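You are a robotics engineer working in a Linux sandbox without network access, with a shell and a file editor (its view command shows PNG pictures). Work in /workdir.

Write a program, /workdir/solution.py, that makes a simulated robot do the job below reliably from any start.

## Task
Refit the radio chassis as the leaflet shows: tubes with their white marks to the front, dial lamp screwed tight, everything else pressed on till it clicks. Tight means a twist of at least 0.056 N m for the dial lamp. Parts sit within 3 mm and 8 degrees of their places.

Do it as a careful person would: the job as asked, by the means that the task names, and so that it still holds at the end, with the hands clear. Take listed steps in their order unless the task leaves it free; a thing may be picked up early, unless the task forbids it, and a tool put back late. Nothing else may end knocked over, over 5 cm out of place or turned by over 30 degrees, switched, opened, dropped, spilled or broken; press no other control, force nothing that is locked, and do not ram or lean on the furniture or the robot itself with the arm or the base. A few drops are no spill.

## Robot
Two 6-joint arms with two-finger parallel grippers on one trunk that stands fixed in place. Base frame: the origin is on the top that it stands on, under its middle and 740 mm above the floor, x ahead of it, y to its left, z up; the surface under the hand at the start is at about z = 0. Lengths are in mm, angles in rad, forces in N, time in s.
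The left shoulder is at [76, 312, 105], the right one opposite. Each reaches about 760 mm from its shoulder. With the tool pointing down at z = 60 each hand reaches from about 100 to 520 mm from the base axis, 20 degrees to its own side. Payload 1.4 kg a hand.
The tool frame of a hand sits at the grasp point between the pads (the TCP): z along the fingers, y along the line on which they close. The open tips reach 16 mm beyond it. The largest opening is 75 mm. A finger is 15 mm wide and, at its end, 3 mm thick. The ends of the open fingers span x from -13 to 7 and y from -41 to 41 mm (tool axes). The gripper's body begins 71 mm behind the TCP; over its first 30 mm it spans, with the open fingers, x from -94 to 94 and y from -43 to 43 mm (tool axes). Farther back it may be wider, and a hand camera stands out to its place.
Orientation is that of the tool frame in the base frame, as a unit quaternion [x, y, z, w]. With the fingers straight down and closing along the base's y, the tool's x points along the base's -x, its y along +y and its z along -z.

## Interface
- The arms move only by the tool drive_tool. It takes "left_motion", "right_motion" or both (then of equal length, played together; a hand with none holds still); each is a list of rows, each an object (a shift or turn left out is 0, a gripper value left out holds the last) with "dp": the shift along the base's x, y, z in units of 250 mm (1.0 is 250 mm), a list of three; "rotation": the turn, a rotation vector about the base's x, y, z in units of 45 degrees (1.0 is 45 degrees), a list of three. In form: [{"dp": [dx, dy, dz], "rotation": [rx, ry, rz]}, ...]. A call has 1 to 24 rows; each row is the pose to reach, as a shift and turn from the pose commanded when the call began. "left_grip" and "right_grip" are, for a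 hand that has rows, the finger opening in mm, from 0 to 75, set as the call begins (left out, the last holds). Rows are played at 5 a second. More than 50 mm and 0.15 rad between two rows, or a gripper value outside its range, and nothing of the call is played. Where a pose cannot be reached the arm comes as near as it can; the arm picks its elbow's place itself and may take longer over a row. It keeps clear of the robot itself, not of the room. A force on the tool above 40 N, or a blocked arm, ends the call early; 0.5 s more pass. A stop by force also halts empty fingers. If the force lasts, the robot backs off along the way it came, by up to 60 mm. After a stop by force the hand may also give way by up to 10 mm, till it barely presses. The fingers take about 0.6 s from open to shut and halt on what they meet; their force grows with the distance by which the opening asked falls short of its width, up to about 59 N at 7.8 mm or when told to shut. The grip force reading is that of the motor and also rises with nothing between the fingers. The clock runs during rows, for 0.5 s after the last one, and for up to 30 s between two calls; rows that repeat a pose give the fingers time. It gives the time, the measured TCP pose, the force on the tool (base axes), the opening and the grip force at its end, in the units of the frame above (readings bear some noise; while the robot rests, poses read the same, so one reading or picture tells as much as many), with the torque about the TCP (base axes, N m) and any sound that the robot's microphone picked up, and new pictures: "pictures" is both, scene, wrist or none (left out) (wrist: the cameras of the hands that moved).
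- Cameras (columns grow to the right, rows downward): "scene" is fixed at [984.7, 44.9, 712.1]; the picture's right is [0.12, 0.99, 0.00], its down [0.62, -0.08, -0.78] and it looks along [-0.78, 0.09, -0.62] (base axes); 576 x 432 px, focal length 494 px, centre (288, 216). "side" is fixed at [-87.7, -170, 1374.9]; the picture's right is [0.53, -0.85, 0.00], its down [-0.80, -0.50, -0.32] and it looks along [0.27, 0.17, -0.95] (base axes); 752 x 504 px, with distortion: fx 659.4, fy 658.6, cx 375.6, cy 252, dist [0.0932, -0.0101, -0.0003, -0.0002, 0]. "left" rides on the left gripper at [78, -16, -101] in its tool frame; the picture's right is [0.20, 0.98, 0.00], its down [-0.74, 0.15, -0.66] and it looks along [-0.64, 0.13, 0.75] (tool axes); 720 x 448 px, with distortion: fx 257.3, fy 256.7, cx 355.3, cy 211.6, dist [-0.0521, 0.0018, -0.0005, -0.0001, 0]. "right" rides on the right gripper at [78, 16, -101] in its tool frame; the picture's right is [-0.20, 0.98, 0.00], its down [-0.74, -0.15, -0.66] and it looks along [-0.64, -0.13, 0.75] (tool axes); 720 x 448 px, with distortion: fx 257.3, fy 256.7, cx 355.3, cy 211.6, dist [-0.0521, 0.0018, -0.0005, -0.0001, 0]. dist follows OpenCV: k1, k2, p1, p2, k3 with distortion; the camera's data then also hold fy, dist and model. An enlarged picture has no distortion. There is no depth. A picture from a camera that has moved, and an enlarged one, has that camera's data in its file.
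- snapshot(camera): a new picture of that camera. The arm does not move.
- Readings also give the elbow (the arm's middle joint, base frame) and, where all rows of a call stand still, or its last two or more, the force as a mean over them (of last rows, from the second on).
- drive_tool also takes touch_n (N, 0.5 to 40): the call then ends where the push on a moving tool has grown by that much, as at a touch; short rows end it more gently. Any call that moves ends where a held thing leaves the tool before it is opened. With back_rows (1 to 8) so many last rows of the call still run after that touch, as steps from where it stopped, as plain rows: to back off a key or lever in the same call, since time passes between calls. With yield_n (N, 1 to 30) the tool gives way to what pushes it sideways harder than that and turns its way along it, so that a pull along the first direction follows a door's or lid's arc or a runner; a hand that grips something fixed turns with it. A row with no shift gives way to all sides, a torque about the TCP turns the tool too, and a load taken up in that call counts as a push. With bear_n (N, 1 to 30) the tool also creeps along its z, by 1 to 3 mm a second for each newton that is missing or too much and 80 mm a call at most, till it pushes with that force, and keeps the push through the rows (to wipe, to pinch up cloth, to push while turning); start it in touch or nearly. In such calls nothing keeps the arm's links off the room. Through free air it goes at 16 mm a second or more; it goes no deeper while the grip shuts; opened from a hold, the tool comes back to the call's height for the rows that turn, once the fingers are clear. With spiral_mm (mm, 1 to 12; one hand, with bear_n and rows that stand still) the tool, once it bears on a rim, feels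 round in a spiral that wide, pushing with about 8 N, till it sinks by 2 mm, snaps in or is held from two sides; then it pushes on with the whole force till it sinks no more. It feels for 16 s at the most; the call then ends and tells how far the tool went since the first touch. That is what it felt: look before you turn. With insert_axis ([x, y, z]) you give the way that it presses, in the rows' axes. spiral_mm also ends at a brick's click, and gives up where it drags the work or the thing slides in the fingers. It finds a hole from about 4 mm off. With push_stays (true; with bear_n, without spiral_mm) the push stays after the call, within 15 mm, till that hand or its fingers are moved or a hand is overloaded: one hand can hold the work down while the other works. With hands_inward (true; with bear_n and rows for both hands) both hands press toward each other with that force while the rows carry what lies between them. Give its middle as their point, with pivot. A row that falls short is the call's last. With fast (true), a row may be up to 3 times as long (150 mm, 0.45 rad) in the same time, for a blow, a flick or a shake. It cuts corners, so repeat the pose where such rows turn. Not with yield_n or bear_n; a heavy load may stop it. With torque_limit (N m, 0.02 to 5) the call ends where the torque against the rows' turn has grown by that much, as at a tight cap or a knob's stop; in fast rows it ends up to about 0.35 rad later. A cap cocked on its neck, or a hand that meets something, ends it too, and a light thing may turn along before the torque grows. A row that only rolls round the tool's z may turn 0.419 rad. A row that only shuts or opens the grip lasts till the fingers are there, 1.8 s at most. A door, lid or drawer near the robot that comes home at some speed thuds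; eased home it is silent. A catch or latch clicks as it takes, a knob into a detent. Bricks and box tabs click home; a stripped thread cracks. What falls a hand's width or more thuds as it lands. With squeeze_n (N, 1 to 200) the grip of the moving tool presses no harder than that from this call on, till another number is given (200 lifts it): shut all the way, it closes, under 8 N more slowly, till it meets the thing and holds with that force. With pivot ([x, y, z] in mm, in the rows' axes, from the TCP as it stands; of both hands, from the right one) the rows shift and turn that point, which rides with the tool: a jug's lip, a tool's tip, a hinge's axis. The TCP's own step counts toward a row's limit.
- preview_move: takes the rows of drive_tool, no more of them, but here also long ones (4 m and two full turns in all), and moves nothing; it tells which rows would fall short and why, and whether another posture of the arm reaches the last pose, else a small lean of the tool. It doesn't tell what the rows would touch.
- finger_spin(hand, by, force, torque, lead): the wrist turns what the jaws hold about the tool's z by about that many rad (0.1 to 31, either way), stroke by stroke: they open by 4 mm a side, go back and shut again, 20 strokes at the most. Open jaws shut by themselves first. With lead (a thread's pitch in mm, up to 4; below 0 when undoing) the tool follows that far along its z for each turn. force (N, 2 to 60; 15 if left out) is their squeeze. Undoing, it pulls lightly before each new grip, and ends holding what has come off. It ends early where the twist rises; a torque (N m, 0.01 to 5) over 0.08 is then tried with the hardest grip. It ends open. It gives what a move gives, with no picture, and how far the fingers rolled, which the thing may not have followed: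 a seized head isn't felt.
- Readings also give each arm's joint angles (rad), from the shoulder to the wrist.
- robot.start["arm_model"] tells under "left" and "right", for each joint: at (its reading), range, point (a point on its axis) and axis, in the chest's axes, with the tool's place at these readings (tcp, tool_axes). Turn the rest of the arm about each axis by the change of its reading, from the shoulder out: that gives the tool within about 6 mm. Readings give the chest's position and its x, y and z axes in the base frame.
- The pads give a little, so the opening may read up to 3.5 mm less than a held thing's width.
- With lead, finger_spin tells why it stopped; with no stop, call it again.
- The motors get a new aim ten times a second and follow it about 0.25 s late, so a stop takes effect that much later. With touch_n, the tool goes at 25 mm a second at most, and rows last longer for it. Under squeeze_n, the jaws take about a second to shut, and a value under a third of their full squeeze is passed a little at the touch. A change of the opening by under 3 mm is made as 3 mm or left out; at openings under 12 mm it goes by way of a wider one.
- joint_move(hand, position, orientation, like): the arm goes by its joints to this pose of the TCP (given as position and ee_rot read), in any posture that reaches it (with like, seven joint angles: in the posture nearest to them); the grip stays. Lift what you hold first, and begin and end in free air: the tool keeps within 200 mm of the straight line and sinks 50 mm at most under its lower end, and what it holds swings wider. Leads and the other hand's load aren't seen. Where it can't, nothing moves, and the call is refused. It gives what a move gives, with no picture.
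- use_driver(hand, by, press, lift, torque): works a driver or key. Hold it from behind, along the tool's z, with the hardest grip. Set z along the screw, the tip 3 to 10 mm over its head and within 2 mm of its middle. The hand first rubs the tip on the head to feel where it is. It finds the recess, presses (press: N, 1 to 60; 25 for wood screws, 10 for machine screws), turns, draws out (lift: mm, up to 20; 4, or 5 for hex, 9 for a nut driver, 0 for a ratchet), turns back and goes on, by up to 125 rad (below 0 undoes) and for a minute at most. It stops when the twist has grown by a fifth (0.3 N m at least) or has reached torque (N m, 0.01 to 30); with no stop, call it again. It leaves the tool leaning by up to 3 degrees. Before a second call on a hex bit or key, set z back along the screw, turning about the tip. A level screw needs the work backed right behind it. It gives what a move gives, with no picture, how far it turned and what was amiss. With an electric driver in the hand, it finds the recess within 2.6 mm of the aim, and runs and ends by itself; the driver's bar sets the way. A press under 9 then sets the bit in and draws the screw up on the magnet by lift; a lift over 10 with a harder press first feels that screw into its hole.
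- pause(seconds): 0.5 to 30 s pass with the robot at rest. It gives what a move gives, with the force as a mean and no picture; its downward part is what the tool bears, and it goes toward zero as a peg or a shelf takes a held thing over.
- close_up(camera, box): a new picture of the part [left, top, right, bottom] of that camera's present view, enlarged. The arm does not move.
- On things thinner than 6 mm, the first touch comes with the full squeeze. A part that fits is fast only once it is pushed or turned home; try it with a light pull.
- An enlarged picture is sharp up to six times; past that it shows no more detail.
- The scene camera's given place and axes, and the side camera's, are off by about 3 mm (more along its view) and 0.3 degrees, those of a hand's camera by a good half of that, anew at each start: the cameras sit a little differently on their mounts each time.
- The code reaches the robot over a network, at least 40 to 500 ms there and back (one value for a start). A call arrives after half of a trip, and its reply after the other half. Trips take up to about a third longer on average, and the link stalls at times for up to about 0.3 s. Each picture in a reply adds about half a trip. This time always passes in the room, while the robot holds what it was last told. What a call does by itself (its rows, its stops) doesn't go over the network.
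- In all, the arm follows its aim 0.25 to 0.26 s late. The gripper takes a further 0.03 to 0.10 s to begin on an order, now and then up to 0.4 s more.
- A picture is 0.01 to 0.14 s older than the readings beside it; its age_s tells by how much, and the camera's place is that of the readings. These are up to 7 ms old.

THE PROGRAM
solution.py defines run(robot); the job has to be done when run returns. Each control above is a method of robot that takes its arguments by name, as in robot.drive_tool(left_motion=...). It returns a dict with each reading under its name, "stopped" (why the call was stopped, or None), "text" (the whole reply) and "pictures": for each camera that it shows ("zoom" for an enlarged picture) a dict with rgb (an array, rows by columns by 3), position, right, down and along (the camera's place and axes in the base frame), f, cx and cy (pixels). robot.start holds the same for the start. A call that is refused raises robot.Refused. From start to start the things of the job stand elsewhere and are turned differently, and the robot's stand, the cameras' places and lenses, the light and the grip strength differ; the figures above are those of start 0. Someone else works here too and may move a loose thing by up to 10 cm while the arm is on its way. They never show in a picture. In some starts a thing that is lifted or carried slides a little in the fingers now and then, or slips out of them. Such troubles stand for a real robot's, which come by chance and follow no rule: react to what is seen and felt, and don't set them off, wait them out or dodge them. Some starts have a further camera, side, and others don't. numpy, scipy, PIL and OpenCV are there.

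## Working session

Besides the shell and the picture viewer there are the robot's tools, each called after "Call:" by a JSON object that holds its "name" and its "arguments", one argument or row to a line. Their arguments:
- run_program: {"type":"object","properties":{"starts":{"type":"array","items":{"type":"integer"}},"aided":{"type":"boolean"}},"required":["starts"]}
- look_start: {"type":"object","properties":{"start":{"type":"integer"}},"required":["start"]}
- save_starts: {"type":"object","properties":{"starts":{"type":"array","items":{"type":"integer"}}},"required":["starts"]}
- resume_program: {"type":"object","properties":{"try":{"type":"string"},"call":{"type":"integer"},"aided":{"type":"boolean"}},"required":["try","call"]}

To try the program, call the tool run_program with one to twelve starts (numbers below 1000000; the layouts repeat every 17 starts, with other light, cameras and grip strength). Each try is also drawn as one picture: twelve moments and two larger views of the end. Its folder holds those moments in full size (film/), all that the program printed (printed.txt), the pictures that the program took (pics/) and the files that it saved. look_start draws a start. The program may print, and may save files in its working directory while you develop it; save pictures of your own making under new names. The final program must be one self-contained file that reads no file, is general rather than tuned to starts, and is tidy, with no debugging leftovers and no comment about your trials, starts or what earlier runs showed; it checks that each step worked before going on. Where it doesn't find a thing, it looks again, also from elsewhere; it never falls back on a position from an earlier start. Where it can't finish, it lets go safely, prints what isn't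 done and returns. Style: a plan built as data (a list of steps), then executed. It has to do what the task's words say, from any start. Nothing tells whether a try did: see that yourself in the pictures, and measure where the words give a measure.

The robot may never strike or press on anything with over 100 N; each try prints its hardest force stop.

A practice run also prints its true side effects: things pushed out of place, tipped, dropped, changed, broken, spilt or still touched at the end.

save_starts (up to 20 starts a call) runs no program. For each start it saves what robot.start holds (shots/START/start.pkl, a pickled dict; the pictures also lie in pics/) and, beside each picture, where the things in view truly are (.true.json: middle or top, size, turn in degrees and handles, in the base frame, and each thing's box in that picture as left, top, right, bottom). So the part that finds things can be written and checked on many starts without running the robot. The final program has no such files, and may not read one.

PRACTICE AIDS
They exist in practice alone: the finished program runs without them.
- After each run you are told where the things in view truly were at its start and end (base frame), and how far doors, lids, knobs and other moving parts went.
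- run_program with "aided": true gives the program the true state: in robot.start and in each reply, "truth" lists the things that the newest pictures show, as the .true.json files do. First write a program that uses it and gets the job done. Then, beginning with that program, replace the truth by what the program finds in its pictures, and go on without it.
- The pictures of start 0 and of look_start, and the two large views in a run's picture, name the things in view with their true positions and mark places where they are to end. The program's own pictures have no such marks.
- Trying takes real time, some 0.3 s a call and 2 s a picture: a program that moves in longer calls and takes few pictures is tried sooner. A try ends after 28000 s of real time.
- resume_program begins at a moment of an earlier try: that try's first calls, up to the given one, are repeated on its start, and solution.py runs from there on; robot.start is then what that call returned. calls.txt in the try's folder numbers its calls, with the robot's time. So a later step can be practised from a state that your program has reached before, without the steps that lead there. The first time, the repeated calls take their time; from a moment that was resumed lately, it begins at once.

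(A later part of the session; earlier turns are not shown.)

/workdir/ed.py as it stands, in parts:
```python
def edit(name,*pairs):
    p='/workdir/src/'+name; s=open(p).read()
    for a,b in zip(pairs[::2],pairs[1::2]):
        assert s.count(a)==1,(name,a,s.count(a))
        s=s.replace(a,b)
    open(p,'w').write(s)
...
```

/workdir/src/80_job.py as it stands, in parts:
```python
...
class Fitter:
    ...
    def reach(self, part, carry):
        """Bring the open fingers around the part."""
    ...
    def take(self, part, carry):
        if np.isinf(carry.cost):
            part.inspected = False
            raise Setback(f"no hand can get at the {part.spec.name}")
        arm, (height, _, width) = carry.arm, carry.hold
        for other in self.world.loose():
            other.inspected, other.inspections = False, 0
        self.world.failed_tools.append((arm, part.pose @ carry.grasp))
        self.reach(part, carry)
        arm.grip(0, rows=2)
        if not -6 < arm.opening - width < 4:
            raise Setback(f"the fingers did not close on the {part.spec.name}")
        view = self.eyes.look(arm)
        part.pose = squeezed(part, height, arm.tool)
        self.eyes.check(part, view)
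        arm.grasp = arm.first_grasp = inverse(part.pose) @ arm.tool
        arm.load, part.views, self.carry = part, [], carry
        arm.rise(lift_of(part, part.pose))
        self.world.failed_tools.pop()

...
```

```bash
cd /workdir && cat dev4.py t20.py t49.py t54.py build.py ed.py
```

```text
"logging wrapper around the real program"
from dev3 import entries,review,reworld,draw,crop,mont,start_no,describe,kind_of,truth_world,layout_truth,load_start,FakeRobot,flat_pose,mkworld
from core import *
import core,sys,os,time,pickle,traceback
cv2.setNumThreads(1)
np.set_printoptions(precision=1,suppress=True,linewidth=200)
G=type('G',(),{})(); G.n=0; G.log=[]; G.truth={}; G.f=None; G.t0=time.time(); G.on=False; G.limit=2300
def patch(cls,name):
    def deco(f):
        old=getattr(cls,name); setattr(cls,name,lambda *a,**k: f(old,*a,**k)); return f
    return deco
def dd(a,b):
    d=difference(a,b); return '%s %s'%(d[:3].round(1),(d[3:]/DEG).round(1))
def tr(part):
    T=[t for t in G.f.link.readings.get('truth',[]) if part.kind in t['name']]
    if not T: return 'T-'
    t=min(T,key=lambda t:norm(np.array(t['centre'])-part.middle))
    c=[x for x in G.f.link.readings['truth'] if 'chassis' in x['name']]
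    if c: G.chassis=np.array(c[0]['centre'][:2])
    off=np.r_[getattr(G,'chassis',origin(G.f.world.chassis.pose)[:2])-origin(G.f.world.chassis.pose)[:2],0]
    return 'T%s z%.0f tilt %s yaw %s'%((np.array(t['centre'])-off-part.middle).round(),t['centre'][2],t['tilt'],t['yaw']+90)
def P(*a): print('%4d %4.0f'%(G.n,G.f.link.readings['clock'] if G.f else 0),*a)
def ps(p): return '%s@%s lean %.0f'%(p.kind,p.middle.round(),lean(p.pose)/DEG)
def install():
    @patch(Fitter,'__init__')
    def _(old,s,robot): old(s,robot); G.f=s
    @patch(Link,'call')
    def _(old,s,control,**k):
        if s.readings['clock']>G.limit: raise RuntimeError('dev time limit')
        r=old(s,control,**k); G.n+=1
        extra=[l for l in r['text'].split('\n') if l.strip() and not any(l.startswith(p) for p in('left_','right_','chest','clock','taken','3.0','left joints','right joints','stops so far'))]
        if extra: P('   [%s]'%control,' | '.join(extra)[:400])
        G.log.append(dict(n=G.n,control=control,args=k,state={x:v for x,v in r.items() if x not in('pictures','arm_model','text')}))
        return r
    @patch(Eyes,'place')
    def _(old,s,*a): G.fit=old(s,*a); return G.fit
    @patch(Eyes,'look')
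    def _(old,s,arm):
        before=arm.tool; v=old(s,arm); w=s.world; v.n=G.n
        c=register([v],[w.chassis],[*w.bodies(),arm.robot],origin(v.pose),certainty(.3,.3,.3,.001,.001,.001),(1,.8))
        P('  look',arm.side[0],'q%.2f n%d ch q%.2f n%d'%(G.fit.quality,G.fit.count,c.quality,c.count),dd(before,arm.tool))
        pic=s.link.readings['pictures'][arm.side]
        e=dict(n=G.n,side=arm.side,pic={**pic,'rgb':cv2.imencode('.png',pic['rgb'])[1]},pose=v.pose,tool=arm.tool,opening=arm.opening,parts=[(p.kind,p.pose.copy()) for p in w.parts],fitted=[p.fitted for p in w.parts],load=w.parts.index(arm.load) if arm.load else None,q=arm.q,aim=arm.aim,chassis=w.chassis.pose,board=w.board.pose,leaflet=w.leaflet.pose,truth=s.link.readings.get('truth'),quality=G.fit.quality)
        with open('views.pkl','ab') as f: pickle.dump(e,f)
        return v
    oldreg=core.register
    def reg(*a,**k): G.last=oldreg(*a,**k); return G.last
    core.register=reg
    @patch(Eyes,'refit')
    def _(old,s,part,*a):
        b=part.pose.copy(); r=old(s,part,*a); P('      fit',part.kind,'q%.2f n%d'%(G.last.quality,G.last.count),dd(b,part.pose),tr(part)); return r
    @patch(Eyes,'better_grasp')
    def _(old,s,arm,rival=None):
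        g=arm.grasp; r=old(s,arm,rival)
        if r is not None: P('      SLID' if rival is not None else '      slid?',dd(inverse(g),inverse(r)),tr(arm.load))
        return r
    @patch(Eyes,'recalibrate')
    def _(old,s,views):
        b=s.world.board.pose; old(s,views); P('recal',dd(b,s.world.board.pose),'chassis in board',dd(np.eye(4),inverse(s.world.board.pose)@s.world.chassis.pose))
    @patch(Search,'find')
    def _(old,s,kind,count):
        n=len(s.world.parts); r=old(s,kind,count)
        for p in s.world.parts[n:]: P('  found',ps(p),tr(p))
        if r: P('  MISSING',kind,r)
        return r
    @patch(Search,'judge')
    def _(old,s,*a): r=old(s,*a); G.scores.append(round(float(r[0]),2)); return r
    G.scores=[]
    @patch(Search,'again')
    def _(old,s,part):
        b=part.pose; G.scores=[]; r=old(s,part); P('  again',r,G.scores,ps(part),'turned %.0f'%(np.arccos(min(1,b[:3,2]@part.pose[:3,2]))/DEG),tr(part)); return r
    @patch(Search,'confirms')
    def _(old,s,part):
        r=old(s,part)
        if not r or (G.last.count>=30 and G.last.quality<.5): P('  confirms',r,'q%.2f n%d'%(G.last.quality,G.last.count),ps(part),tr(part))
        return r
    oldmark=core.read_mark
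    def mark(v,p,b): a,s=oldmark(v,p,b); P('  mark %.1f sure %.2f'%(wrap(heading(p.pose)+a)/DEG,s),tr(p)); return a,s
    core.read_mark=mark
    @patch(Fitter,'plan')
    def _(old,s,part,seat,due=True):
        t=time.process_time(); c=old(s,part,seat,due); P('  plan',ps(part),'insp' if part.inspected else '',describe(c,part) if c.goal is not None else 'RESCUE %s cost %.1f'%(c.arm.side,c.cost),'%.1fs'%(time.process_time()-t)); return c
    for name in('fit','tighten','survey','recover','finish','take','deliver','secure','doubt'):
        if hasattr(Fitter,name):
            def w(old,s,*a,name=name): P(name.upper(),*[x for x in a if isinstance(x,(str,tuple)) and not isinstance(x,Carry)],'real %.0f cpu %.0f'%(time.time()-G.t0,time.process_time())); return old(s,*a)
            patch(Fitter,name)(w)
    @patch(Fitter,'hover')
    def _(old,s,arm,goal,h,tol): G.goal=goal; old(s,arm,goal,h,tol); P('    hover',h,dd(goal,arm.load.pose),'miss %.1f'%G.miss,tr(arm.load))
    @patch(Arm,'align')
    def _(old,s,*a): G.miss=old(s,*a); return G.miss
    oldre=core.replan_carry
    def re(world,carry):
        c=oldre(world,carry)
        if carry.goal is None or np.abs(c.goal-carry.goal).max()>1e-6: P('    replanned',origin(c.goal).round(),'lean %.0f'%(lean(c.goal)/DEG),c.final)
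        return c
    core.replan_carry=re
    @patch(Arm,'press')
    def _(old,s,tool,force):
        r=old(s,tool,force); P('    press',force,dd(G.goal,s.load.pose),'F',s.read('ft_force'),'w',s.opening,tr(s.load)); return r
    @patch(Arm,'grip')
    def _(old,s,o,*a,**k):
        r=old(s,o,*a,**k); P('    grip',round(o),'->',s.opening); return r
def logged(f=None):
    def run(robot):
        out=sys.stdout; sys.stdout=open('log.txt','w',buffering=1); install()
        try: (f or core.run)(robot)
        except Exception: traceback.print_exc(file=sys.stdout)
        finally:
            pickle.dump(G.log,open('log.pkl','wb')); print('real %.0f cpu %.0f'%(time.time()-G.t0,time.process_time())); sys.stdout=out
            L=open('log.txt').read().split('\n'); print(sum('Setback in' in l for l in L),'setbacks |',L[-3][:150],'|',L[-2])
    return run
from dev2 import STEPS
from dev4 import *
for L in map(int,sys.argv[1:]):
    f=Fitter(FakeRobot(load_start(L))); w=f.world=reworld(pickle.load(open('worlds/%d.pkl'%L,'rb'))); arms=f.arms
    o='L%-2d'%L; t00=time.time()
    for p in w.parts: p.keyed=bool(p.spec.mark)
    def move(c,p):
        global o
        if c.goal is None:
            T=p.pose@c.grasp; print('   L%d rescue'%L,ps(p),c.arm.side,'hold',np.round(c.hold,1),'aside %.1f'%apply(inverse(c.grasp),np.array([0,0,c.hold[0]]))[1],'tool z',T[:3,2],'y',T[:3,1],'gap %.1f'%c.arm.clearance(c.arm.solve(T)[0][None],w.bodies(p),c.hold[2]+10)[0],'cost %.1f'%c.cost); o+='*'
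            c.arm.load,c.arm.grasp=p,c.grasp; c=replan_carry(w,c); c.arm.load=None
        if '-v' in os.environ.get('V',''): print('%-6s'%p.kind,describe(c,p))
        p.pose=c.goal; o+=c.arm.side[0] if lean(c.goal)<.5 else c.arm.side[0].upper(); return c.final
    for p in w.parts:
        if w.may_roll_off(p): c=f.plan(p,w.seat(p.kind,PLACES[p.kind][0]),False); o+=' (%s %.1f'%(p.kind[:2],c.cost); move(c,p); o+=')'
    for kind,at in STEPS:
        seat=w.seat(kind,at); t0=time.time()
        c,p=min([(f.plan(p,seat),p) for p in w.loose(kind)],key=lambda o:o[0].cost)
        o+=' %s %.1f'%(kind[:2],c.cost)
        for i in range(5):
            if np.isinf(c.cost): print('   NO PLAN',ps(p),p.pose[:3,2]); break
            if move(c,p): break
            c=f.plan(p,seat)
        p.pose=seat; p.fitted=True
        if kind=='lamp': c=plan_twist(arms,w,p); o+=' tw %.1f%s'%(c.cost,c.arm.side[0])
    print(o,'t%.0f'%(time.time()-t00),flush=True)
"worlds as surveyed -> worlds/L.pkl"
from t47 import *
from dev2 import truth_pose
os.makedirs('worlds',exist_ok=True)
for run in sys.argv[1:]:
    V,w=data(run); L=int(run.split('start')[1])%17; s=Search(w,V)
    miss={k:s.find(k,KINDS[k].count) for k in KINDS}
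    for t in layout_truth(L):
        k=kind_of(t)
        if k and miss[k] and min([norm(p.middle-t['centre']) for p in w.parts if p.kind==k]+[99])>20: w.parts.append(Part(k,truth_pose(t))); print('added',k,t['centre'],t['tilt'])
    pickle.dump(dict(board=w.board.pose,chassis=w.chassis.pose,leaflet=w.leaflet.pose,parts=[(p.kind,p.pose) for p in w.parts]),open('worlds/%d.pkl'%L,'wb'))
    print(L,[ps(p) for p in w.parts if w.may_roll_off(p)],[ps(p) for p in w.parts if p.kind=='knob' and lean(p.pose)>.7],flush=True)
from t53 import *
OB=['mast','mastfoot','foot','shoulder','upper','plate','other','fore']
def table(side,q,opening=75,lean=.3,x0=0):
    G_,Fr=groups(side,q,opening); c=np.array([60,300*SIDES[side],0.]); s=origin(Fr[1]); ax=Fr[1][:3,1]; T=np.zeros((len(G_),len(OB))); o=c*(1,-1,1)
    for i,P in enumerate(G_):
        r=norm(P[:,:2]); rf=norm((P-c)[:,:2])
        T[i]=[seg(P,np.array([x0,0,70.]),np.array([x0-lean*500,0,570]))[0].min(),np.hypot(np.maximum(r-52,0),np.maximum(P[:,2]-45,0)).min(),np.hypot(np.maximum(rf-40,0),np.maximum(P[:,2]-70,0)).min(),seg(P,s-20*ax,s+20*ax)[0].min(),seg(P,s,origin(Fr[2]))[0].min(),norm(np.maximum(np.abs(P-c)-(40,100,10),0)).min(),
          min(norm(np.maximum(np.abs(P-o)-(40,100,10),0)).min(),seg(P,o,o+(0,0,120))[0].min()-35),seg(P,origin(Fr[2]),origin(Fr[3]))[0].min()]
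    T[7,2:6]=999; T[6:,7]=999; T[3,7]=999
    return T
def show(T): return ['%s:%s %.0f'%(OB[j],GR[T[:,j].argmin()],T[:,j].min()) for j in range(len(OB)) if T[:,j].min()<80]
if __name__=='__main__':
  B,F=load(); B=[b for b in B if b[3]<.3]
  for lean_,x0 in((.15,0),(.3,0),(.45,0)):
    X=np.array([table(b[0],b[1],75,lean_,x0) for b in B]+[table(f[0],f[1],75,lean_,x0) for f in F]); y=np.r_[np.ones(len(B)),np.zeros(len(F))]
    def margin(p,X): return (X-p[:8,None]-p[None,8:]).reshape(len(X),-1)
    def loss(p):
        m=-2*np.log(np.exp(-margin(p,X)/2).sum(1)); z=m/3
        return np.log1p(np.logaddexp(0,np.where(y==1,z,-z))).sum()+1e-3*(p[:6]**2).sum()
    p=minimize(loss,np.r_[np.zeros(6),25,25,35,10,10,35,35,10,10,30]).x; print(lean_,{k:int(v) for k,v in zip(GR+OB,p.round())},loss(p))
    m=margin(p,X).min(1); print('blocked',np.percentile(m[y==1],[5,25,50,75,90,95,99,100]),'free',np.percentile(m[y==0],[0,1,5,25,50]))
  for i in np.argsort(-m*y)[:12]: print('%.0f'%m[i],B[i][0],(B[i][1]/DEG).round(),B[i][2:],*show(X[i]))
  for run,n,side,q,o in real(): T=table(side,q,75,lean_); print(run,n,'%.0f'%margin(p,T[None]).min(),*show(T))
import glob,sys
parts=[open(f).read().strip('\n') for f in sorted(glob.glob('/workdir/src/*.py'))]
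txt='\n\n\n'.join(parts)+'\n'
open('/workdir/core.py','w').write(txt)
if len(sys.argv)>1: open('/workdir/solution.py','w').write(txt)
def edit(name,*pairs):
    p='/workdir/src/'+name; s=open(p).read()
    for a,b in zip(pairs[::2],pairs[1::2]):
        assert s.count(a)==1,(name,a,s.count(a))
        s=s.replace(a,b)
    open(p,'w').write(s)
def redo(name,start,end,new):
    "replace from the text start up to (not including) the text end"
    p='/workdir/src/'+name; s=open(p).read(); assert s.count(start)==1,(start,s.count(start))
    i=s.index(start); j=s.index(end,i+1) if end else len(s)
    open(p,'w').write(s[:i]+new+s[j:])
```

```bash
cd /workdir && sed -i "s/if kind=='lamp': c=plan_twist(arms,w,p); o+=' tw %.1f%s'%(c.cost,c.arm.side\[0\])/if kind=='lamp': c,sa=plan_twist(arms,w,p); o+=' tw %.1f%s%d'%(c.cost,c.arm.side[0],round(sa\/DEG))/" t20.py && python3 - <<'E'
from ed import *
edit('80_job.py',"        self.reach(part, carry)\n    def recover","        self.reach(part, carry)\n\n    def recover")
E
python3 build.py && (timeout 500 python3 t20.py 8 5 & timeout 500 python3 t20.py 4 0; wait); cat t53.py t52.py
```

```text
L4  (co 6.5r) (sh 10.3R) la 0.6l tw 2.1l180 bl 0.1l bl 0.1l sm 0.1l sm 0.1l la 0.1l co 0.6l co 10.0Rr sh 5.5rr sh 5.4rl kn 1.0l kn 1.1l kn 1.0r t11
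   L8 rescue shield@[ 605. -403.   20.] lean 90 right hold [49.   8.5 39.5] aside -1.3 tool z [ 0.4 -0.5 -0.8] y [0.9 0.4 0.2] gap 5.6 cost 12.8
L8  la 0.6l tw 3.1l180 bl 0.1l bl 6.8lr sm 7.7lr sm 3.1l la 0.9l co 9.1Rr co 10.5Rr sh 6.1r sh 12.8*Rrr kn 0.5r kn 1.0r kn 1.1r t14
L5  la 0.6l tw 2.2l180 bl 0.1l bl 2.0l sm 1.1l sm 0.1l la 0.1l co 6.0rr co 3.3r sh 5.5rr sh 7.3rl kn 0.6r kn 0.9r kn 0.9r t5
   L0 rescue lamp@[267. 407.  17.] lean 81 left hold [20.5 10.7 41. ] aside -1.9 tool z [ 0.  0. -1.] y [-0.2  1.  -0. ] gap 3.1 cost 14.3
   L0 rescue cover@[507.  65.  15.] lean 89 left hold [55.   9.8 35. ] aside 0.9 tool z [ 0.2 -0.1 -1. ] y [1.  0.1 0.2] gap 2.3 cost 14.0
L0  (sh 5.5r) la 14.3*LRr tw 2.1l180 bl 0.1l bl 0.1l sm 0.1l sm 0.1l la 0.1l co 10.3Rrl co 14.0*Lll sh 0.7l sh 5.4rl kn 1.8r kn 1.2r kn 9.2Rr t21
from t52 import *
from scipy.optimize import minimize
def real():
    out=[]
    for run in sorted(glob.glob('runs/01[68]*')):
        try: L=pickle.load(open(run+'/log.pkl','rb'))
        except Exception: continue
        for l in open(run+'/log.txt'):
            if "robot's body" in l and l[:4].strip().isdigit():
                n=int(l[:4]); e=next(x for x in L if x['n']==n); side='left' if 'left hand' in l else 'right'
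                q=np.array(e['state'][side+'_joint angles'])[[0,1,3,4,5,6]]-np.array([0,0,1,1,1,0])*np.pi/2
                if side=='left': q=q*(-1,1,1,1,-1,-1)
                out.append((run[5:],n,side,q,e['state'][side+'_grip_width']))
    return out
GR=['tip','back','body','motor','rod','cam','wrist','fore']
def groups(side,q,opening=75):
    foot=shift(60,300*SIDES[side],105); Fr=[foot@f for f in link_frames(q)]; y=-16*SIDES[side]; fp=finger_points(opening)
    L=[fp[fp[:,2]>-20],fp[fp[:,2]<=-20],box_points((-97,-43,-87),(5,43,-64),12),box_points((-73,-28,-190),(-17,28,-95),15),box_points((-17,y-8,-126),(66,y+8,-108),20),box_points((64,y-19,-125),(102,y+19,-87),13)]
    return [apply(Fr[6],l) for l in L]+[np.linspace(origin(Fr[3]),origin(Fr[4]),5),np.linspace(origin(Fr[2]),origin(Fr[3]),12)],Fr
OB=['mast','mastfoot','foot','shoulder','upper','plate']
def table(side,q,opening=75):
    G_,Fr=groups(side,q,opening); c=np.array([60,300*SIDES[side],0.]); s=origin(Fr[1]); ax=Fr[1][:3,1]; T=np.zeros((len(G_),len(OB)))
    for i,P in enumerate(G_):
        r=norm(P[:,:2]); rf=norm((P-c)[:,:2])
        T[i]=[r.min(),np.hypot(np.maximum(r-52,0),np.maximum(P[:,2]-45,0)).min(),np.hypot(np.maximum(rf-40,0),np.maximum(P[:,2]-70,0)).min(),seg(P,s-20*ax,s+20*ax)[0].min(),seg(P,s,origin(Fr[2]))[0].min(),norm(np.maximum(np.abs(P-c)-(40,100,10),0)).min()]
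    T[7,2:]=999
    return T
if __name__=='__main__':
    for run,n,side,q,o in real():
        T=table(side,q,o); print(run,n,int(o),*['%s:%s %.0f'%(OB[j],GR[T[:,j].argmin()],T[:,j].min()) for j in range(6) if T[:,j].min()<80])
    B,F=load(); B=[b for b in B if b[3]<1]
    X=np.array([table(b[0],b[1]) for b in B]+[table(f[0],f[1]) for f in F]); y=np.r_[np.ones(len(B)),np.zeros(len(F))]
    def margin(p,X): return (X-p[:8,None]-p[None,8:]).reshape(len(X),-1)
    def loss(p):
        m=-3*np.log(np.exp(-margin(p,X)/3).sum(1)); z=m/4
        return np.logaddexp(0,np.where(y==1,z,-z)).clip(0,4).sum()+1e-3*(p[:6]**2).sum()
    p=minimize(loss,np.r_[np.zeros(6),25,25,35,10,10,35,35,10]).x; print(dict(zip(GR+OB,p.round())),loss(p))
    m=margin(p,X).min(1); print('blocked',np.percentile(m[y==1],[5,25,50,75,90,95,99,100]),'free',np.percentile(m[y==0],[0,1,5,25,50]))
    for i in np.argsort(-m*y)[:15]: T=X[i]; print('%.0f'%m[i],B[i][0],(B[i][1]/DEG).round(),B[i][2:],*['%s:%s %.0f'%(OB[j],GR[T[:,j].argmin()],T[:,j].min()) for j in range(6) if T[:,j].min()<90])
from dev4 import *
import re,glob
def load():
    B,F=[],[]
    for fn in sorted(glob.glob('runs/*/probe.pkl')):
        for side,rows,t in pickle.load(open(fn,'rb')):
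            m=re.search(r'\(row (\d+): ([^;]*); short by ([\d.]+) mm and ([\d.]+)',t)
            k=int(m.group(1))-1 if m else 24
            if m and 'body' in m.group(2): B.append((side,rows[k],float(m.group(3)),float(m.group(4)),k))
            if k>0: F.append((side,rows[k-1],bool(m)))
    return B,F
def seg(P,a,b):
    t=((P-a)@(b-a)/((b-a)@(b-a))).clip(0,1); return norm(P-a-t[:,None]*(b-a)),t
def feats(side,q):
    foot=shift(60,300*SIDES[side],105); Fr=[foot@f for f in link_frames(q)]; L=np.vstack([palm_points(side),finger_points(75)]); P=apply(Fr[6],L)
    fore=np.linspace(origin(Fr[2]),origin(Fr[3]),8); wr=np.linspace(origin(Fr[3]),origin(Fr[4]),4)
    m=norm(P[:,:2]); u,tu=seg(P,origin(Fr[1]),origin(Fr[2])); f,tf=seg(P,np.array([60,300*SIDES[side],0.]),origin(foot))
    return dict(m=m.min(),mp=L[m.argmin()],mz=P[m.argmin(),2],u=u.min(),up=L[u.argmin()],tu=tu[u.argmin()],f=f.min(),fp=L[f.argmin()],fz=P[f.argmin(),2],w=norm(np.vstack([fore,wr])[:,:2]).min())
if __name__=='__main__':
    B,F=load(); print(len(B),len(F))
    R=[(feats(s,q),a,b,k) for s,q,a,b,k in B]
    for f,a,b,k in R[:70]: print('mast %3.0f z%3.0f %-18s upper %3.0f t%.2f %-18s foot %3.0f z%3.0f %-18s wrist %3.0f | %.0f %.2f row %d'%(f['m'],f['mz'],f['mp'].round(),f['u'],f['tu'],f['up'].round(),f['f'],f['fz'],f['fp'].round(),f['w'],a,b,k))
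```

Call:
{"name": "run_program", "arguments": {
  "starts": [2,3,25,22,33,100,21],
  "aided": true
}}

```text
start 2: the program ran to its end; ended at 449 s after 1690 calls; force stops 0; side effects: none; picture: runs/020_start2/film.png
truly, at the start (base frame, mm): radio chassis middle [367.0, 138.0, 57.0], turned -91.0 degrees; large glass tube middle [439.0, 506.0, 67.0], turned -91.0 degrees; small glass tube middle [437.0, 441.0, 53.0], turned -71.0 degrees; small glass tube middle [436.0, 376.0, 53.0], turned -106.0 degrees; black metal tube middle [364.0, 508.0, 44.0], turned -116.0 degrees; black metal tube middle [362.0, 443.0, 44.0], turned -81.0 degrees; silver tube shield middle [375.0, -220.0, 29.0], turned 108.0 degrees; silver tube shield middle [450.0, -273.0, 28.0], turned 150.0 degrees; copper coil cover middle [425.0, -94.0, 27.0], turned 126.0 degrees; copper coil cover middle [225.0, -81.0, 27.0], turned 69.0 degrees; cream knob middle [273.0, -274.0, 19.0], turned 101.0 degrees; cream knob middle [170.0, -181.0, 10.0], turned 56.0 degrees; cream knob middle [237.0, -208.0, 19.0], turned 177.0 degrees; dial lamp middle [287.0, 420.0, 33.0], turned -91.0 degrees; brown felt board middle [355.0, 138.0, 13.0], turned -91.0 degrees; radio leaflet middle [618.0, 159.0, 133.0], turned -93.0 degrees
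truly, at the end (base frame, mm): radio chassis middle [367.0, 138.0, 57.0], turned -91.0 degrees; large glass tube middle [439.0, 506.0, 67.0], turned -91.0 degrees; small glass tube middle [437.0, 441.0, 53.0], turned -71.0 degrees; small glass tube middle [436.0, 376.0, 53.0], turned -106.0 degrees; black metal tube middle [364.0, 508.0, 44.0], turned -116.0 degrees; black metal tube middle [362.0, 443.0, 44.0], turned -81.0 degrees; silver tube shield middle [375.0, -220.0, 29.0], turned 108.0 degrees; silver tube shield middle [450.0, -273.0, 28.0], turned 150.0 degrees; copper coil cover middle [425.0, -94.0, 27.0], turned 126.0 degrees; copper coil cover middle [225.0, -81.0, 27.0], turned 69.0 degrees; cream knob middle [273.0, -274.0, 19.0], turned 101.0 degrees; cream knob middle [170.0, -181.0, 10.0], turned 56.0 degrees; cream knob middle [237.0, -208.0, 19.0], turned 177.0 degrees; dial lamp middle [287.0, 420.0, 33.0], turned -91.0 degrees; brown felt board middle [355.0, 138.0, 13.0], turned -91.0 degrees; radio leaflet middle [618.0, 159.0, 133.0], turned -93.0 degrees
0 setbacks | 1686 | real 1115 cpu 97

start 3: the program ran to its end; ended at 535 s after 1628 calls; force stops 0; side effects: none; picture: runs/020_start3/film.png
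truly, at the start (base frame, mm): radio chassis middle [352.0, 130.0, 57.0], turned -90.0 degrees; large glass tube middle [415.0, 500.0, 67.0], turned -90.0 degrees; small glass tube middle [415.0, 435.0, 53.0], turned -70.0 degrees; small glass tube middle [415.0, 370.0, 53.0], turned -105.0 degrees; black metal tube middle [340.0, 500.0, 44.0], turned -115.0 degrees; black metal tube middle [340.0, 435.0, 44.0], turned -80.0 degrees; silver tube shield middle [346.0, -98.0, 29.0], turned -1.0 degrees; silver tube shield middle [598.0, -127.0, 20.0], turned -177.0 degrees; copper coil cover middle [398.0, -268.0, 27.0], turned -45.0 degrees; copper coil cover middle [296.0, -213.0, 27.0], turned -39.0 degrees; cream knob middle [200.0, -98.0, 16.0], turned -153.0 degrees; cream knob middle [259.0, -278.0, 19.0], turned 46.0 degrees; cream knob middle [215.0, -200.0, 19.0], turned -133.0 degrees; dial lamp middle [265.0, 410.0, 33.0], turned -90.0 degrees; brown felt board middle [340.0, 130.0, 13.0], turned -90.0 degrees
truly, at the end (base frame, mm): radio chassis middle [352.0, 130.0, 57.0], turned -90.0 degrees; large glass tube middle [415.0, 500.0, 67.0], turned -90.0 degrees; small glass tube middle [415.0, 435.0, 53.0], turned -70.0 degrees; small glass tube middle [415.0, 370.0, 53.0], turned -105.0 degrees; black metal tube middle [340.0, 500.0, 44.0], turned -115.0 degrees; black metal tube middle [340.0, 435.0, 44.0], turned -80.0 degrees; silver tube shield middle [346.0, -98.0, 29.0], turned -1.0 degrees; silver tube shield middle [598.0, -127.0, 20.0], turned -177.0 degrees; copper coil cover middle [398.0, -268.0, 27.0], turned -45.0 degrees; copper coil cover middle [296.0, -213.0, 27.0], turned -39.0 degrees; cream knob middle [200.0, -98.0, 16.0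], turned -153.0 degrees; cream knob middle [259.0, -278.0, 19.0], turned 46.0 degrees; cream knob middle [215.0, -200.0, 19.0], turned -133.0 degrees; dial lamp middle [265.0, 410.0, 33.0], turned -90.0 degrees; brown felt board middle [340.0, 130.0, 13.0], turned -90.0 degrees
0 setbacks | 1624 | real 1122 cpu 93

start 25: the program ran to its end; ended at 453 s after 196 calls; force stops 0; side effects: none; picture: runs/020_start25/film.png
truly, at the start (base frame, mm): radio chassis middle [352.0, -70.0, 57.0], turned -90.0 degrees; large glass tube middle [415.0, 300.0, 67.0], turned -90.0 degrees; small glass tube middle [415.0, 235.0, 53.0], turned -70.0 degrees; small glass tube middle [415.0, 170.0, 53.0], turned -105.0 degrees; black metal tube middle [340.0, 300.0, 44.0], turned -115.0 degrees; black metal tube middle [340.0, 235.0, 44.0], turned -80.0 degrees; silver tube shield middle [605.0, -403.0, 20.0], turned 24.0 degrees; silver tube shield middle [219.0, -242.0, 29.0], turned 27.0 degrees; copper coil cover middle [308.0, -511.0, 18.0], turned -81.0 degrees; copper coil cover middle [461.0, -322.0, 27.0], turned 23.0 degrees; cream knob middle [281.0, -290.0, 19.0], turned 38.0 degrees; cream knob middle [202.0, -389.0, 16.0], turned 110.0 degrees; cream knob middle [130.0, -437.0, 10.0], turned 0.0 degrees; dial lamp middle [265.0, 210.0, 33.0], turned -90.0 degrees; brown felt board middle [340.0, -70.0, 13.0], turned -90.0 degrees; radio leaflet middle [608.0, -23.0, 133.0], turned -88.0 degrees
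truly, at the end (base frame, mm): radio chassis middle [352.0, -70.0, 57.0], turned -90.0 degrees; large glass tube middle [415.0, 300.0, 67.0], turned -90.0 degrees; small glass tube middle [415.0, 235.0, 53.0], turned -70.0 degrees; small glass tube middle [415.0, 170.0, 53.0], turned -105.0 degrees; black metal tube middle [340.0, 300.0, 44.0], turned -115.0 degrees; black metal tube middle [340.0, 235.0, 44.0], turned -80.0 degrees; silver tube shield middle [605.0, -403.0, 20.0], turned 24.0 degrees; silver tube shield middle [219.0, -241.0, 29.0], turned 30.0 degrees; copper coil cover middle [308.0, -511.0, 18.0], turned -81.0 degrees; copper coil cover middle [461.0, -322.0, 27.0], turned 23.0 degrees; cream knob middle [281.0, -290.0, 19.0], turned 38.0 degrees; cream knob middle [202.0, -389.0, 16.0], turned 109.0 degrees; cream knob middle [130.0, -437.0, 10.0], turned 0.0 degrees; dial lamp middle [340.0, 15.0, 75.0], turned -15.0 degrees; brown felt board middle [340.0, -70.0, 13.0], turned -90.0 degrees; radio leaflet middle [608.0, -23.0, 133.0], turned -88.0 degrees
0 setbacks |  194  450       fit lamp q0.78 n43 [ 0.1  0.  -0. ] [ 0. -0. -0.] T[ 1.  1. -2.] z75 tilt 0 yaw 75.0 | real 831 cpu 68

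start 22: the program ran to its end; ended at 366 s after 143 calls; force stops 0; side effects: none; picture: runs/020_start22/film.png
truly, at the start (base frame, mm): radio chassis middle [354.0, 40.0, 57.0], turned -93.0 degrees; large glass tube middle [436.0, 407.0, 67.0], turned -93.0 degrees; small glass tube middle [433.0, 342.0, 53.0], turned -73.0 degrees; small glass tube middle [429.0, 277.0, 53.0], turned -108.0 degrees; black metal tube middle [361.0, 410.0, 44.0], turned -118.0 degrees; black metal tube middle [358.0, 346.0, 44.0], turned -83.0 degrees; silver tube shield middle [443.0, -264.0, 29.0], turned -167.0 degrees; silver tube shield middle [438.0, -348.0, 28.0], turned -115.0 degrees; copper coil cover middle [331.0, -340.0, 27.0], turned -164.0 degrees; copper coil cover middle [336.0, -208.0, 27.0], turned 143.0 degrees; cream knob middle [231.0, -178.0, 19.0], turned -126.0 degrees; cream knob middle [217.0, -257.0, 19.0], turned -159.0 degrees; cream knob middle [205.0, -380.0, 17.0], turned 153.0 degrees; dial lamp middle [282.0, 324.0, 33.0], turned -93.0 degrees; brown felt board middle [342.0, 41.0, 13.0], turned -93.0 degrees; radio leaflet middle [621.0, 7.0, 133.0], turned -92.0 degrees
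truly, at the end (base frame, mm): radio chassis middle [354.0, 40.0, 57.0], turned -93.0 degrees; large glass tube middle [436.0, 407.0, 67.0], turned -93.0 degrees; small glass tube middle [433.0, 342.0, 53.0], turned -73.0 degrees; small glass tube middle [429.0, 277.0, 53.0], turned -108.0 degrees; black metal tube middle [361.0, 410.0, 44.0], turned -118.0 degrees; black metal tube middle [358.0, 346.0, 44.0], turned -83.0 degrees; silver tube shield middle [443.0, -264.0, 29.0], turned -167.0 degrees; silver tube shield middle [438.0, -348.0, 28.0], turned -115.0 degrees; copper coil cover middle [331.0, -340.0, 27.0], turned -164.0 degrees; copper coil cover middle [336.0, -208.0, 27.0], turned 143.0 degrees; cream knob middle [231.0, -178.0, 19.0], turned -126.0 degrees; cream knob middle [217.0, -257.0, 19.0], turned -159.0 degrees; cream knob middle [205.0, -380.0, 16.0], turned 153.0 degrees; dial lamp middle [347.0, 126.0, 75.0], turned 177.0 degrees; brown felt board middle [342.0, 41.0, 13.0], turned -93.0 degrees; radio leaflet middle [621.0, 7.0, 133.0], turned -92.0 degrees
0 setbacks |  142  364       fit lamp q0.70 n38 [ 0.  -0.3 -0. ] [ 0.  0. -0.] T[ 0.  2. -2.] z75 tilt 0 yaw 267.0 | real 679 cpu 35

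start 33: the program ran to its end; ended at 443 s after 162 calls; force stops 0; side effects: none; picture: runs/020_start33/film.png
truly, at the start (base frame, mm): radio chassis middle [369.0, 42.0, 57.0], turned -90.0 degrees; large glass tube middle [431.0, 412.0, 67.0], turned -90.0 degrees; small glass tube middle [431.0, 347.0, 53.0], turned -70.0 degrees; small glass tube middle [431.0, 282.0, 53.0], turned -105.0 degrees; black metal tube middle [356.0, 412.0, 44.0], turned -115.0 degrees; black metal tube middle [356.0, 347.0, 44.0], turned -80.0 degrees; silver tube shield middle [422.0, -210.0, 29.0], turned 30.0 degrees; silver tube shield middle [452.0, -348.0, 29.0], turned 16.0 degrees; copper coil cover middle [344.0, -210.0, 27.0], turned -26.0 degrees; copper coil cover middle [260.0, -199.0, 27.0], turned 84.0 degrees; cream knob middle [384.0, -357.0, 19.0], turned 69.0 degrees; cream knob middle [148.0, -280.0, 10.0], turned -6.0 degrees; cream knob middle [203.0, -373.0, 10.0], turned 32.0 degrees; dial lamp middle [281.0, 322.0, 33.0], turned -90.0 degrees; brown felt board middle [357.0, 42.0, 13.0], turned -90.0 degrees; radio leaflet middle [612.0, -31.0, 133.0], turned -88.0 degrees
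truly, at the end (base frame, mm): radio chassis middle [369.0, 42.0, 57.0], turned -90.0 degrees; large glass tube middle [431.0, 412.0, 67.0], turned -90.0 degrees; small glass tube middle [431.0, 347.0, 53.0], turned -70.0 degrees; small glass tube middle [431.0, 282.0, 53.0], turned -105.0 degrees; black metal tube middle [356.0, 412.0, 44.0], turned -115.0 degrees; black metal tube middle [356.0, 347.0, 44.0], turned -80.0 degrees; silver tube shield middle [422.0, -210.0, 29.0], turned 30.0 degrees; silver tube shield middle [452.0, -348.0, 29.0], turned 16.0 degrees; copper coil cover middle [344.0, -210.0, 27.0], turned -26.0 degrees; copper coil cover middle [260.0, -199.0, 27.0], turned 84.0 degrees; cream knob middle [384.0, -357.0, 19.0], turned 69.0 degrees; cream knob middle [148.0, -280.0, 10.0], turned -6.0 degrees; cream knob middle [203.0, -373.0, 10.0], turned 32.0 degrees; dial lamp middle [357.0, 127.0, 75.0], turned -180.0 degrees; brown felt board middle [357.0, 42.0, 13.0], turned -90.0 degrees; radio leaflet middle [612.0, -31.0, 133.0], turned -88.0 degrees
0 setbacks |  161  440       fit lamp q0.64 n38 [ 0.   0.1 -0. ] [0. 0. 0.] T[-0.  1. -2.] z75 tilt 0 yaw -90.0 | real 739 cpu 33

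start 100: the program ran to its end; ended at 461 s after 169 calls; force stops 0; side effects: none; picture: runs/020_start100/film.png
truly, at the start (base frame, mm): radio chassis middle [352.0, 230.0, 57.0], turned -90.0 degrees; large glass tube middle [415.0, 600.0, 67.0], turned -90.0 degrees; small glass tube middle [415.0, 535.0, 53.0], turned -70.0 degrees; small glass tube middle [415.0, 470.0, 53.0], turned -105.0 degrees; black metal tube middle [340.0, 600.0, 44.0], turned -115.0 degrees; black metal tube middle [340.0, 535.0, 44.0], turned -80.0 degrees; silver tube shield middle [473.0, -112.0, 28.0], turned 49.0 degrees; silver tube shield middle [433.0, -40.0, 29.0], turned -7.0 degrees; copper coil cover middle [332.0, -110.0, 27.0], turned -155.0 degrees; copper coil cover middle [440.0, -173.0, 27.0], turned 157.0 degrees; cream knob middle [269.0, -30.0, 19.0], turned 119.0 degrees; cream knob middle [110.0, -149.0, 10.0], turned -124.0 degrees; cream knob middle [232.0, -148.0, 19.0], turned -84.0 degrees; dial lamp middle [265.0, 510.0, 33.0], turned -90.0 degrees; brown felt board middle [340.0, 230.0, 13.0], turned -90.0 degrees
truly, at the end (base frame, mm): radio chassis middle [352.0, 230.0, 57.0], turned -90.0 degrees; large glass tube middle [415.0, 600.0, 67.0], turned -90.0 degrees; small glass tube middle [415.0, 535.0, 53.0], turned -70.0 degrees; small glass tube middle [415.0, 470.0, 53.0], turned -105.0 degrees; black metal tube middle [340.0, 600.0, 44.0], turned -115.0 degrees; black metal tube middle [340.0, 535.0, 44.0], turned -80.0 degrees; silver tube shield middle [473.0, -112.0, 28.0], turned 50.0 degrees; silver tube shield middle [433.0, -40.0, 29.0], turned -7.0 degrees; copper coil cover middle [332.0, -110.0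, 27.0], turned -155.0 degrees; copper coil cover middle [440.0, -173.0, 27.0], turned 157.0 degrees; cream knob middle [269.0, -30.0, 19.0], turned 119.0 degrees; cream knob middle [110.0, -149.0, 10.0], turned -124.0 degrees; cream knob middle [232.0, -148.0, 19.0], turned -84.0 degrees; dial lamp middle [340.0, 315.0, 75.0], turned -142.0 degrees; brown felt board middle [340.0, 230.0, 13.0], turned -90.0 degrees; radio leaflet middle [625.0, 242.0, 133.0], turned -91.0 degrees
0 setbacks |  168  458       fit lamp q0.77 n38 [ 0.   0.1 -0. ] [ 0.  0. -0.] T[-1.  1. -2.] z75 tilt 0 yaw -52.0 | real 739 cpu 38

start 21: the program ran to its end; ended at 379 s after 155 calls; force stops 0; side effects: none; picture: runs/020_start21/film.png
truly, at the start (base frame, mm): radio chassis middle [302.0, 130.0, 57.0], turned -90.0 degrees; large glass tube middle [365.0, 500.0, 67.0], turned -90.0 degrees; small glass tube middle [365.0, 435.0, 53.0], turned -70.0 degrees; small glass tube middle [365.0, 370.0, 53.0], turned -105.0 degrees; black metal tube middle [290.0, 500.0, 44.0], turned -115.0 degrees; black metal tube middle [290.0, 435.0, 44.0], turned -80.0 degrees; silver tube shield middle [428.0, -83.0, 27.0], turned 50.0 degrees; silver tube shield middle [346.0, -270.0, 29.0], turned -16.0 degrees; copper coil cover middle [421.0, -224.0, 27.0], turned 135.0 degrees; copper coil cover middle [358.0, -95.0, 27.0], turned 39.0 degrees; cream knob middle [190.0, -120.0, 19.0], turned 160.0 degrees; cream knob middle [186.0, -253.0, 19.0], turned 86.0 degrees; cream knob middle [78.0, -150.0, 10.0], turned 4.0 degrees; dial lamp middle [215.0, 410.0, 33.0], turned -90.0 degrees; brown felt board middle [290.0, 130.0, 13.0], turned -90.0 degrees
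truly, at the end (base frame, mm): radio chassis middle [302.0, 130.0, 57.0], turned -90.0 degrees; large glass tube middle [365.0, 500.0, 67.0], turned -90.0 degrees; small glass tube middle [365.0, 435.0, 53.0], turned -70.0 degrees; small glass tube middle [365.0, 370.0, 53.0], turned -105.0 degrees; black metal tube middle [290.0, 500.0, 44.0], turned -115.0 degrees; black metal tube middle [290.0, 435.0, 44.0], turned -80.0 degrees; silver tube shield middle [428.0, -83.0, 27.0], turned 50.0 degrees; silver tube shield middle [346.0, -270.0, 29.0], turned -16.0 degrees; copper coil cover middle [421.0, -224.0, 27.0], turned 135.0 degrees; copper coil cover middle [358.0, -95.0, 27.0], turned 39.0 degrees; cream knob middle [190.0, -120.0, 19.0], turned 160.0 degrees; cream knob middle [186.0, -253.0, 19.0], turned 86.0 degrees; cream knob middle [78.0, -150.0, 10.0], turned 4.0 degrees; dial lamp middle [290.0, 215.0, 75.0], turned -91.0 degrees; brown felt board middle [290.0, 130.0, 13.0], turned -90.0 degrees; radio leaflet middle [574.0, 178.0, 133.0], turned -91.0 degrees
0 setbacks |  154  376       fit lamp q0.73 n38 [-0.  0. -0.] [0. 0. 0.] T[ 1.  1. -2.] z75 tilt 0 yaw -1.0 | real 653 cpu 36
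```

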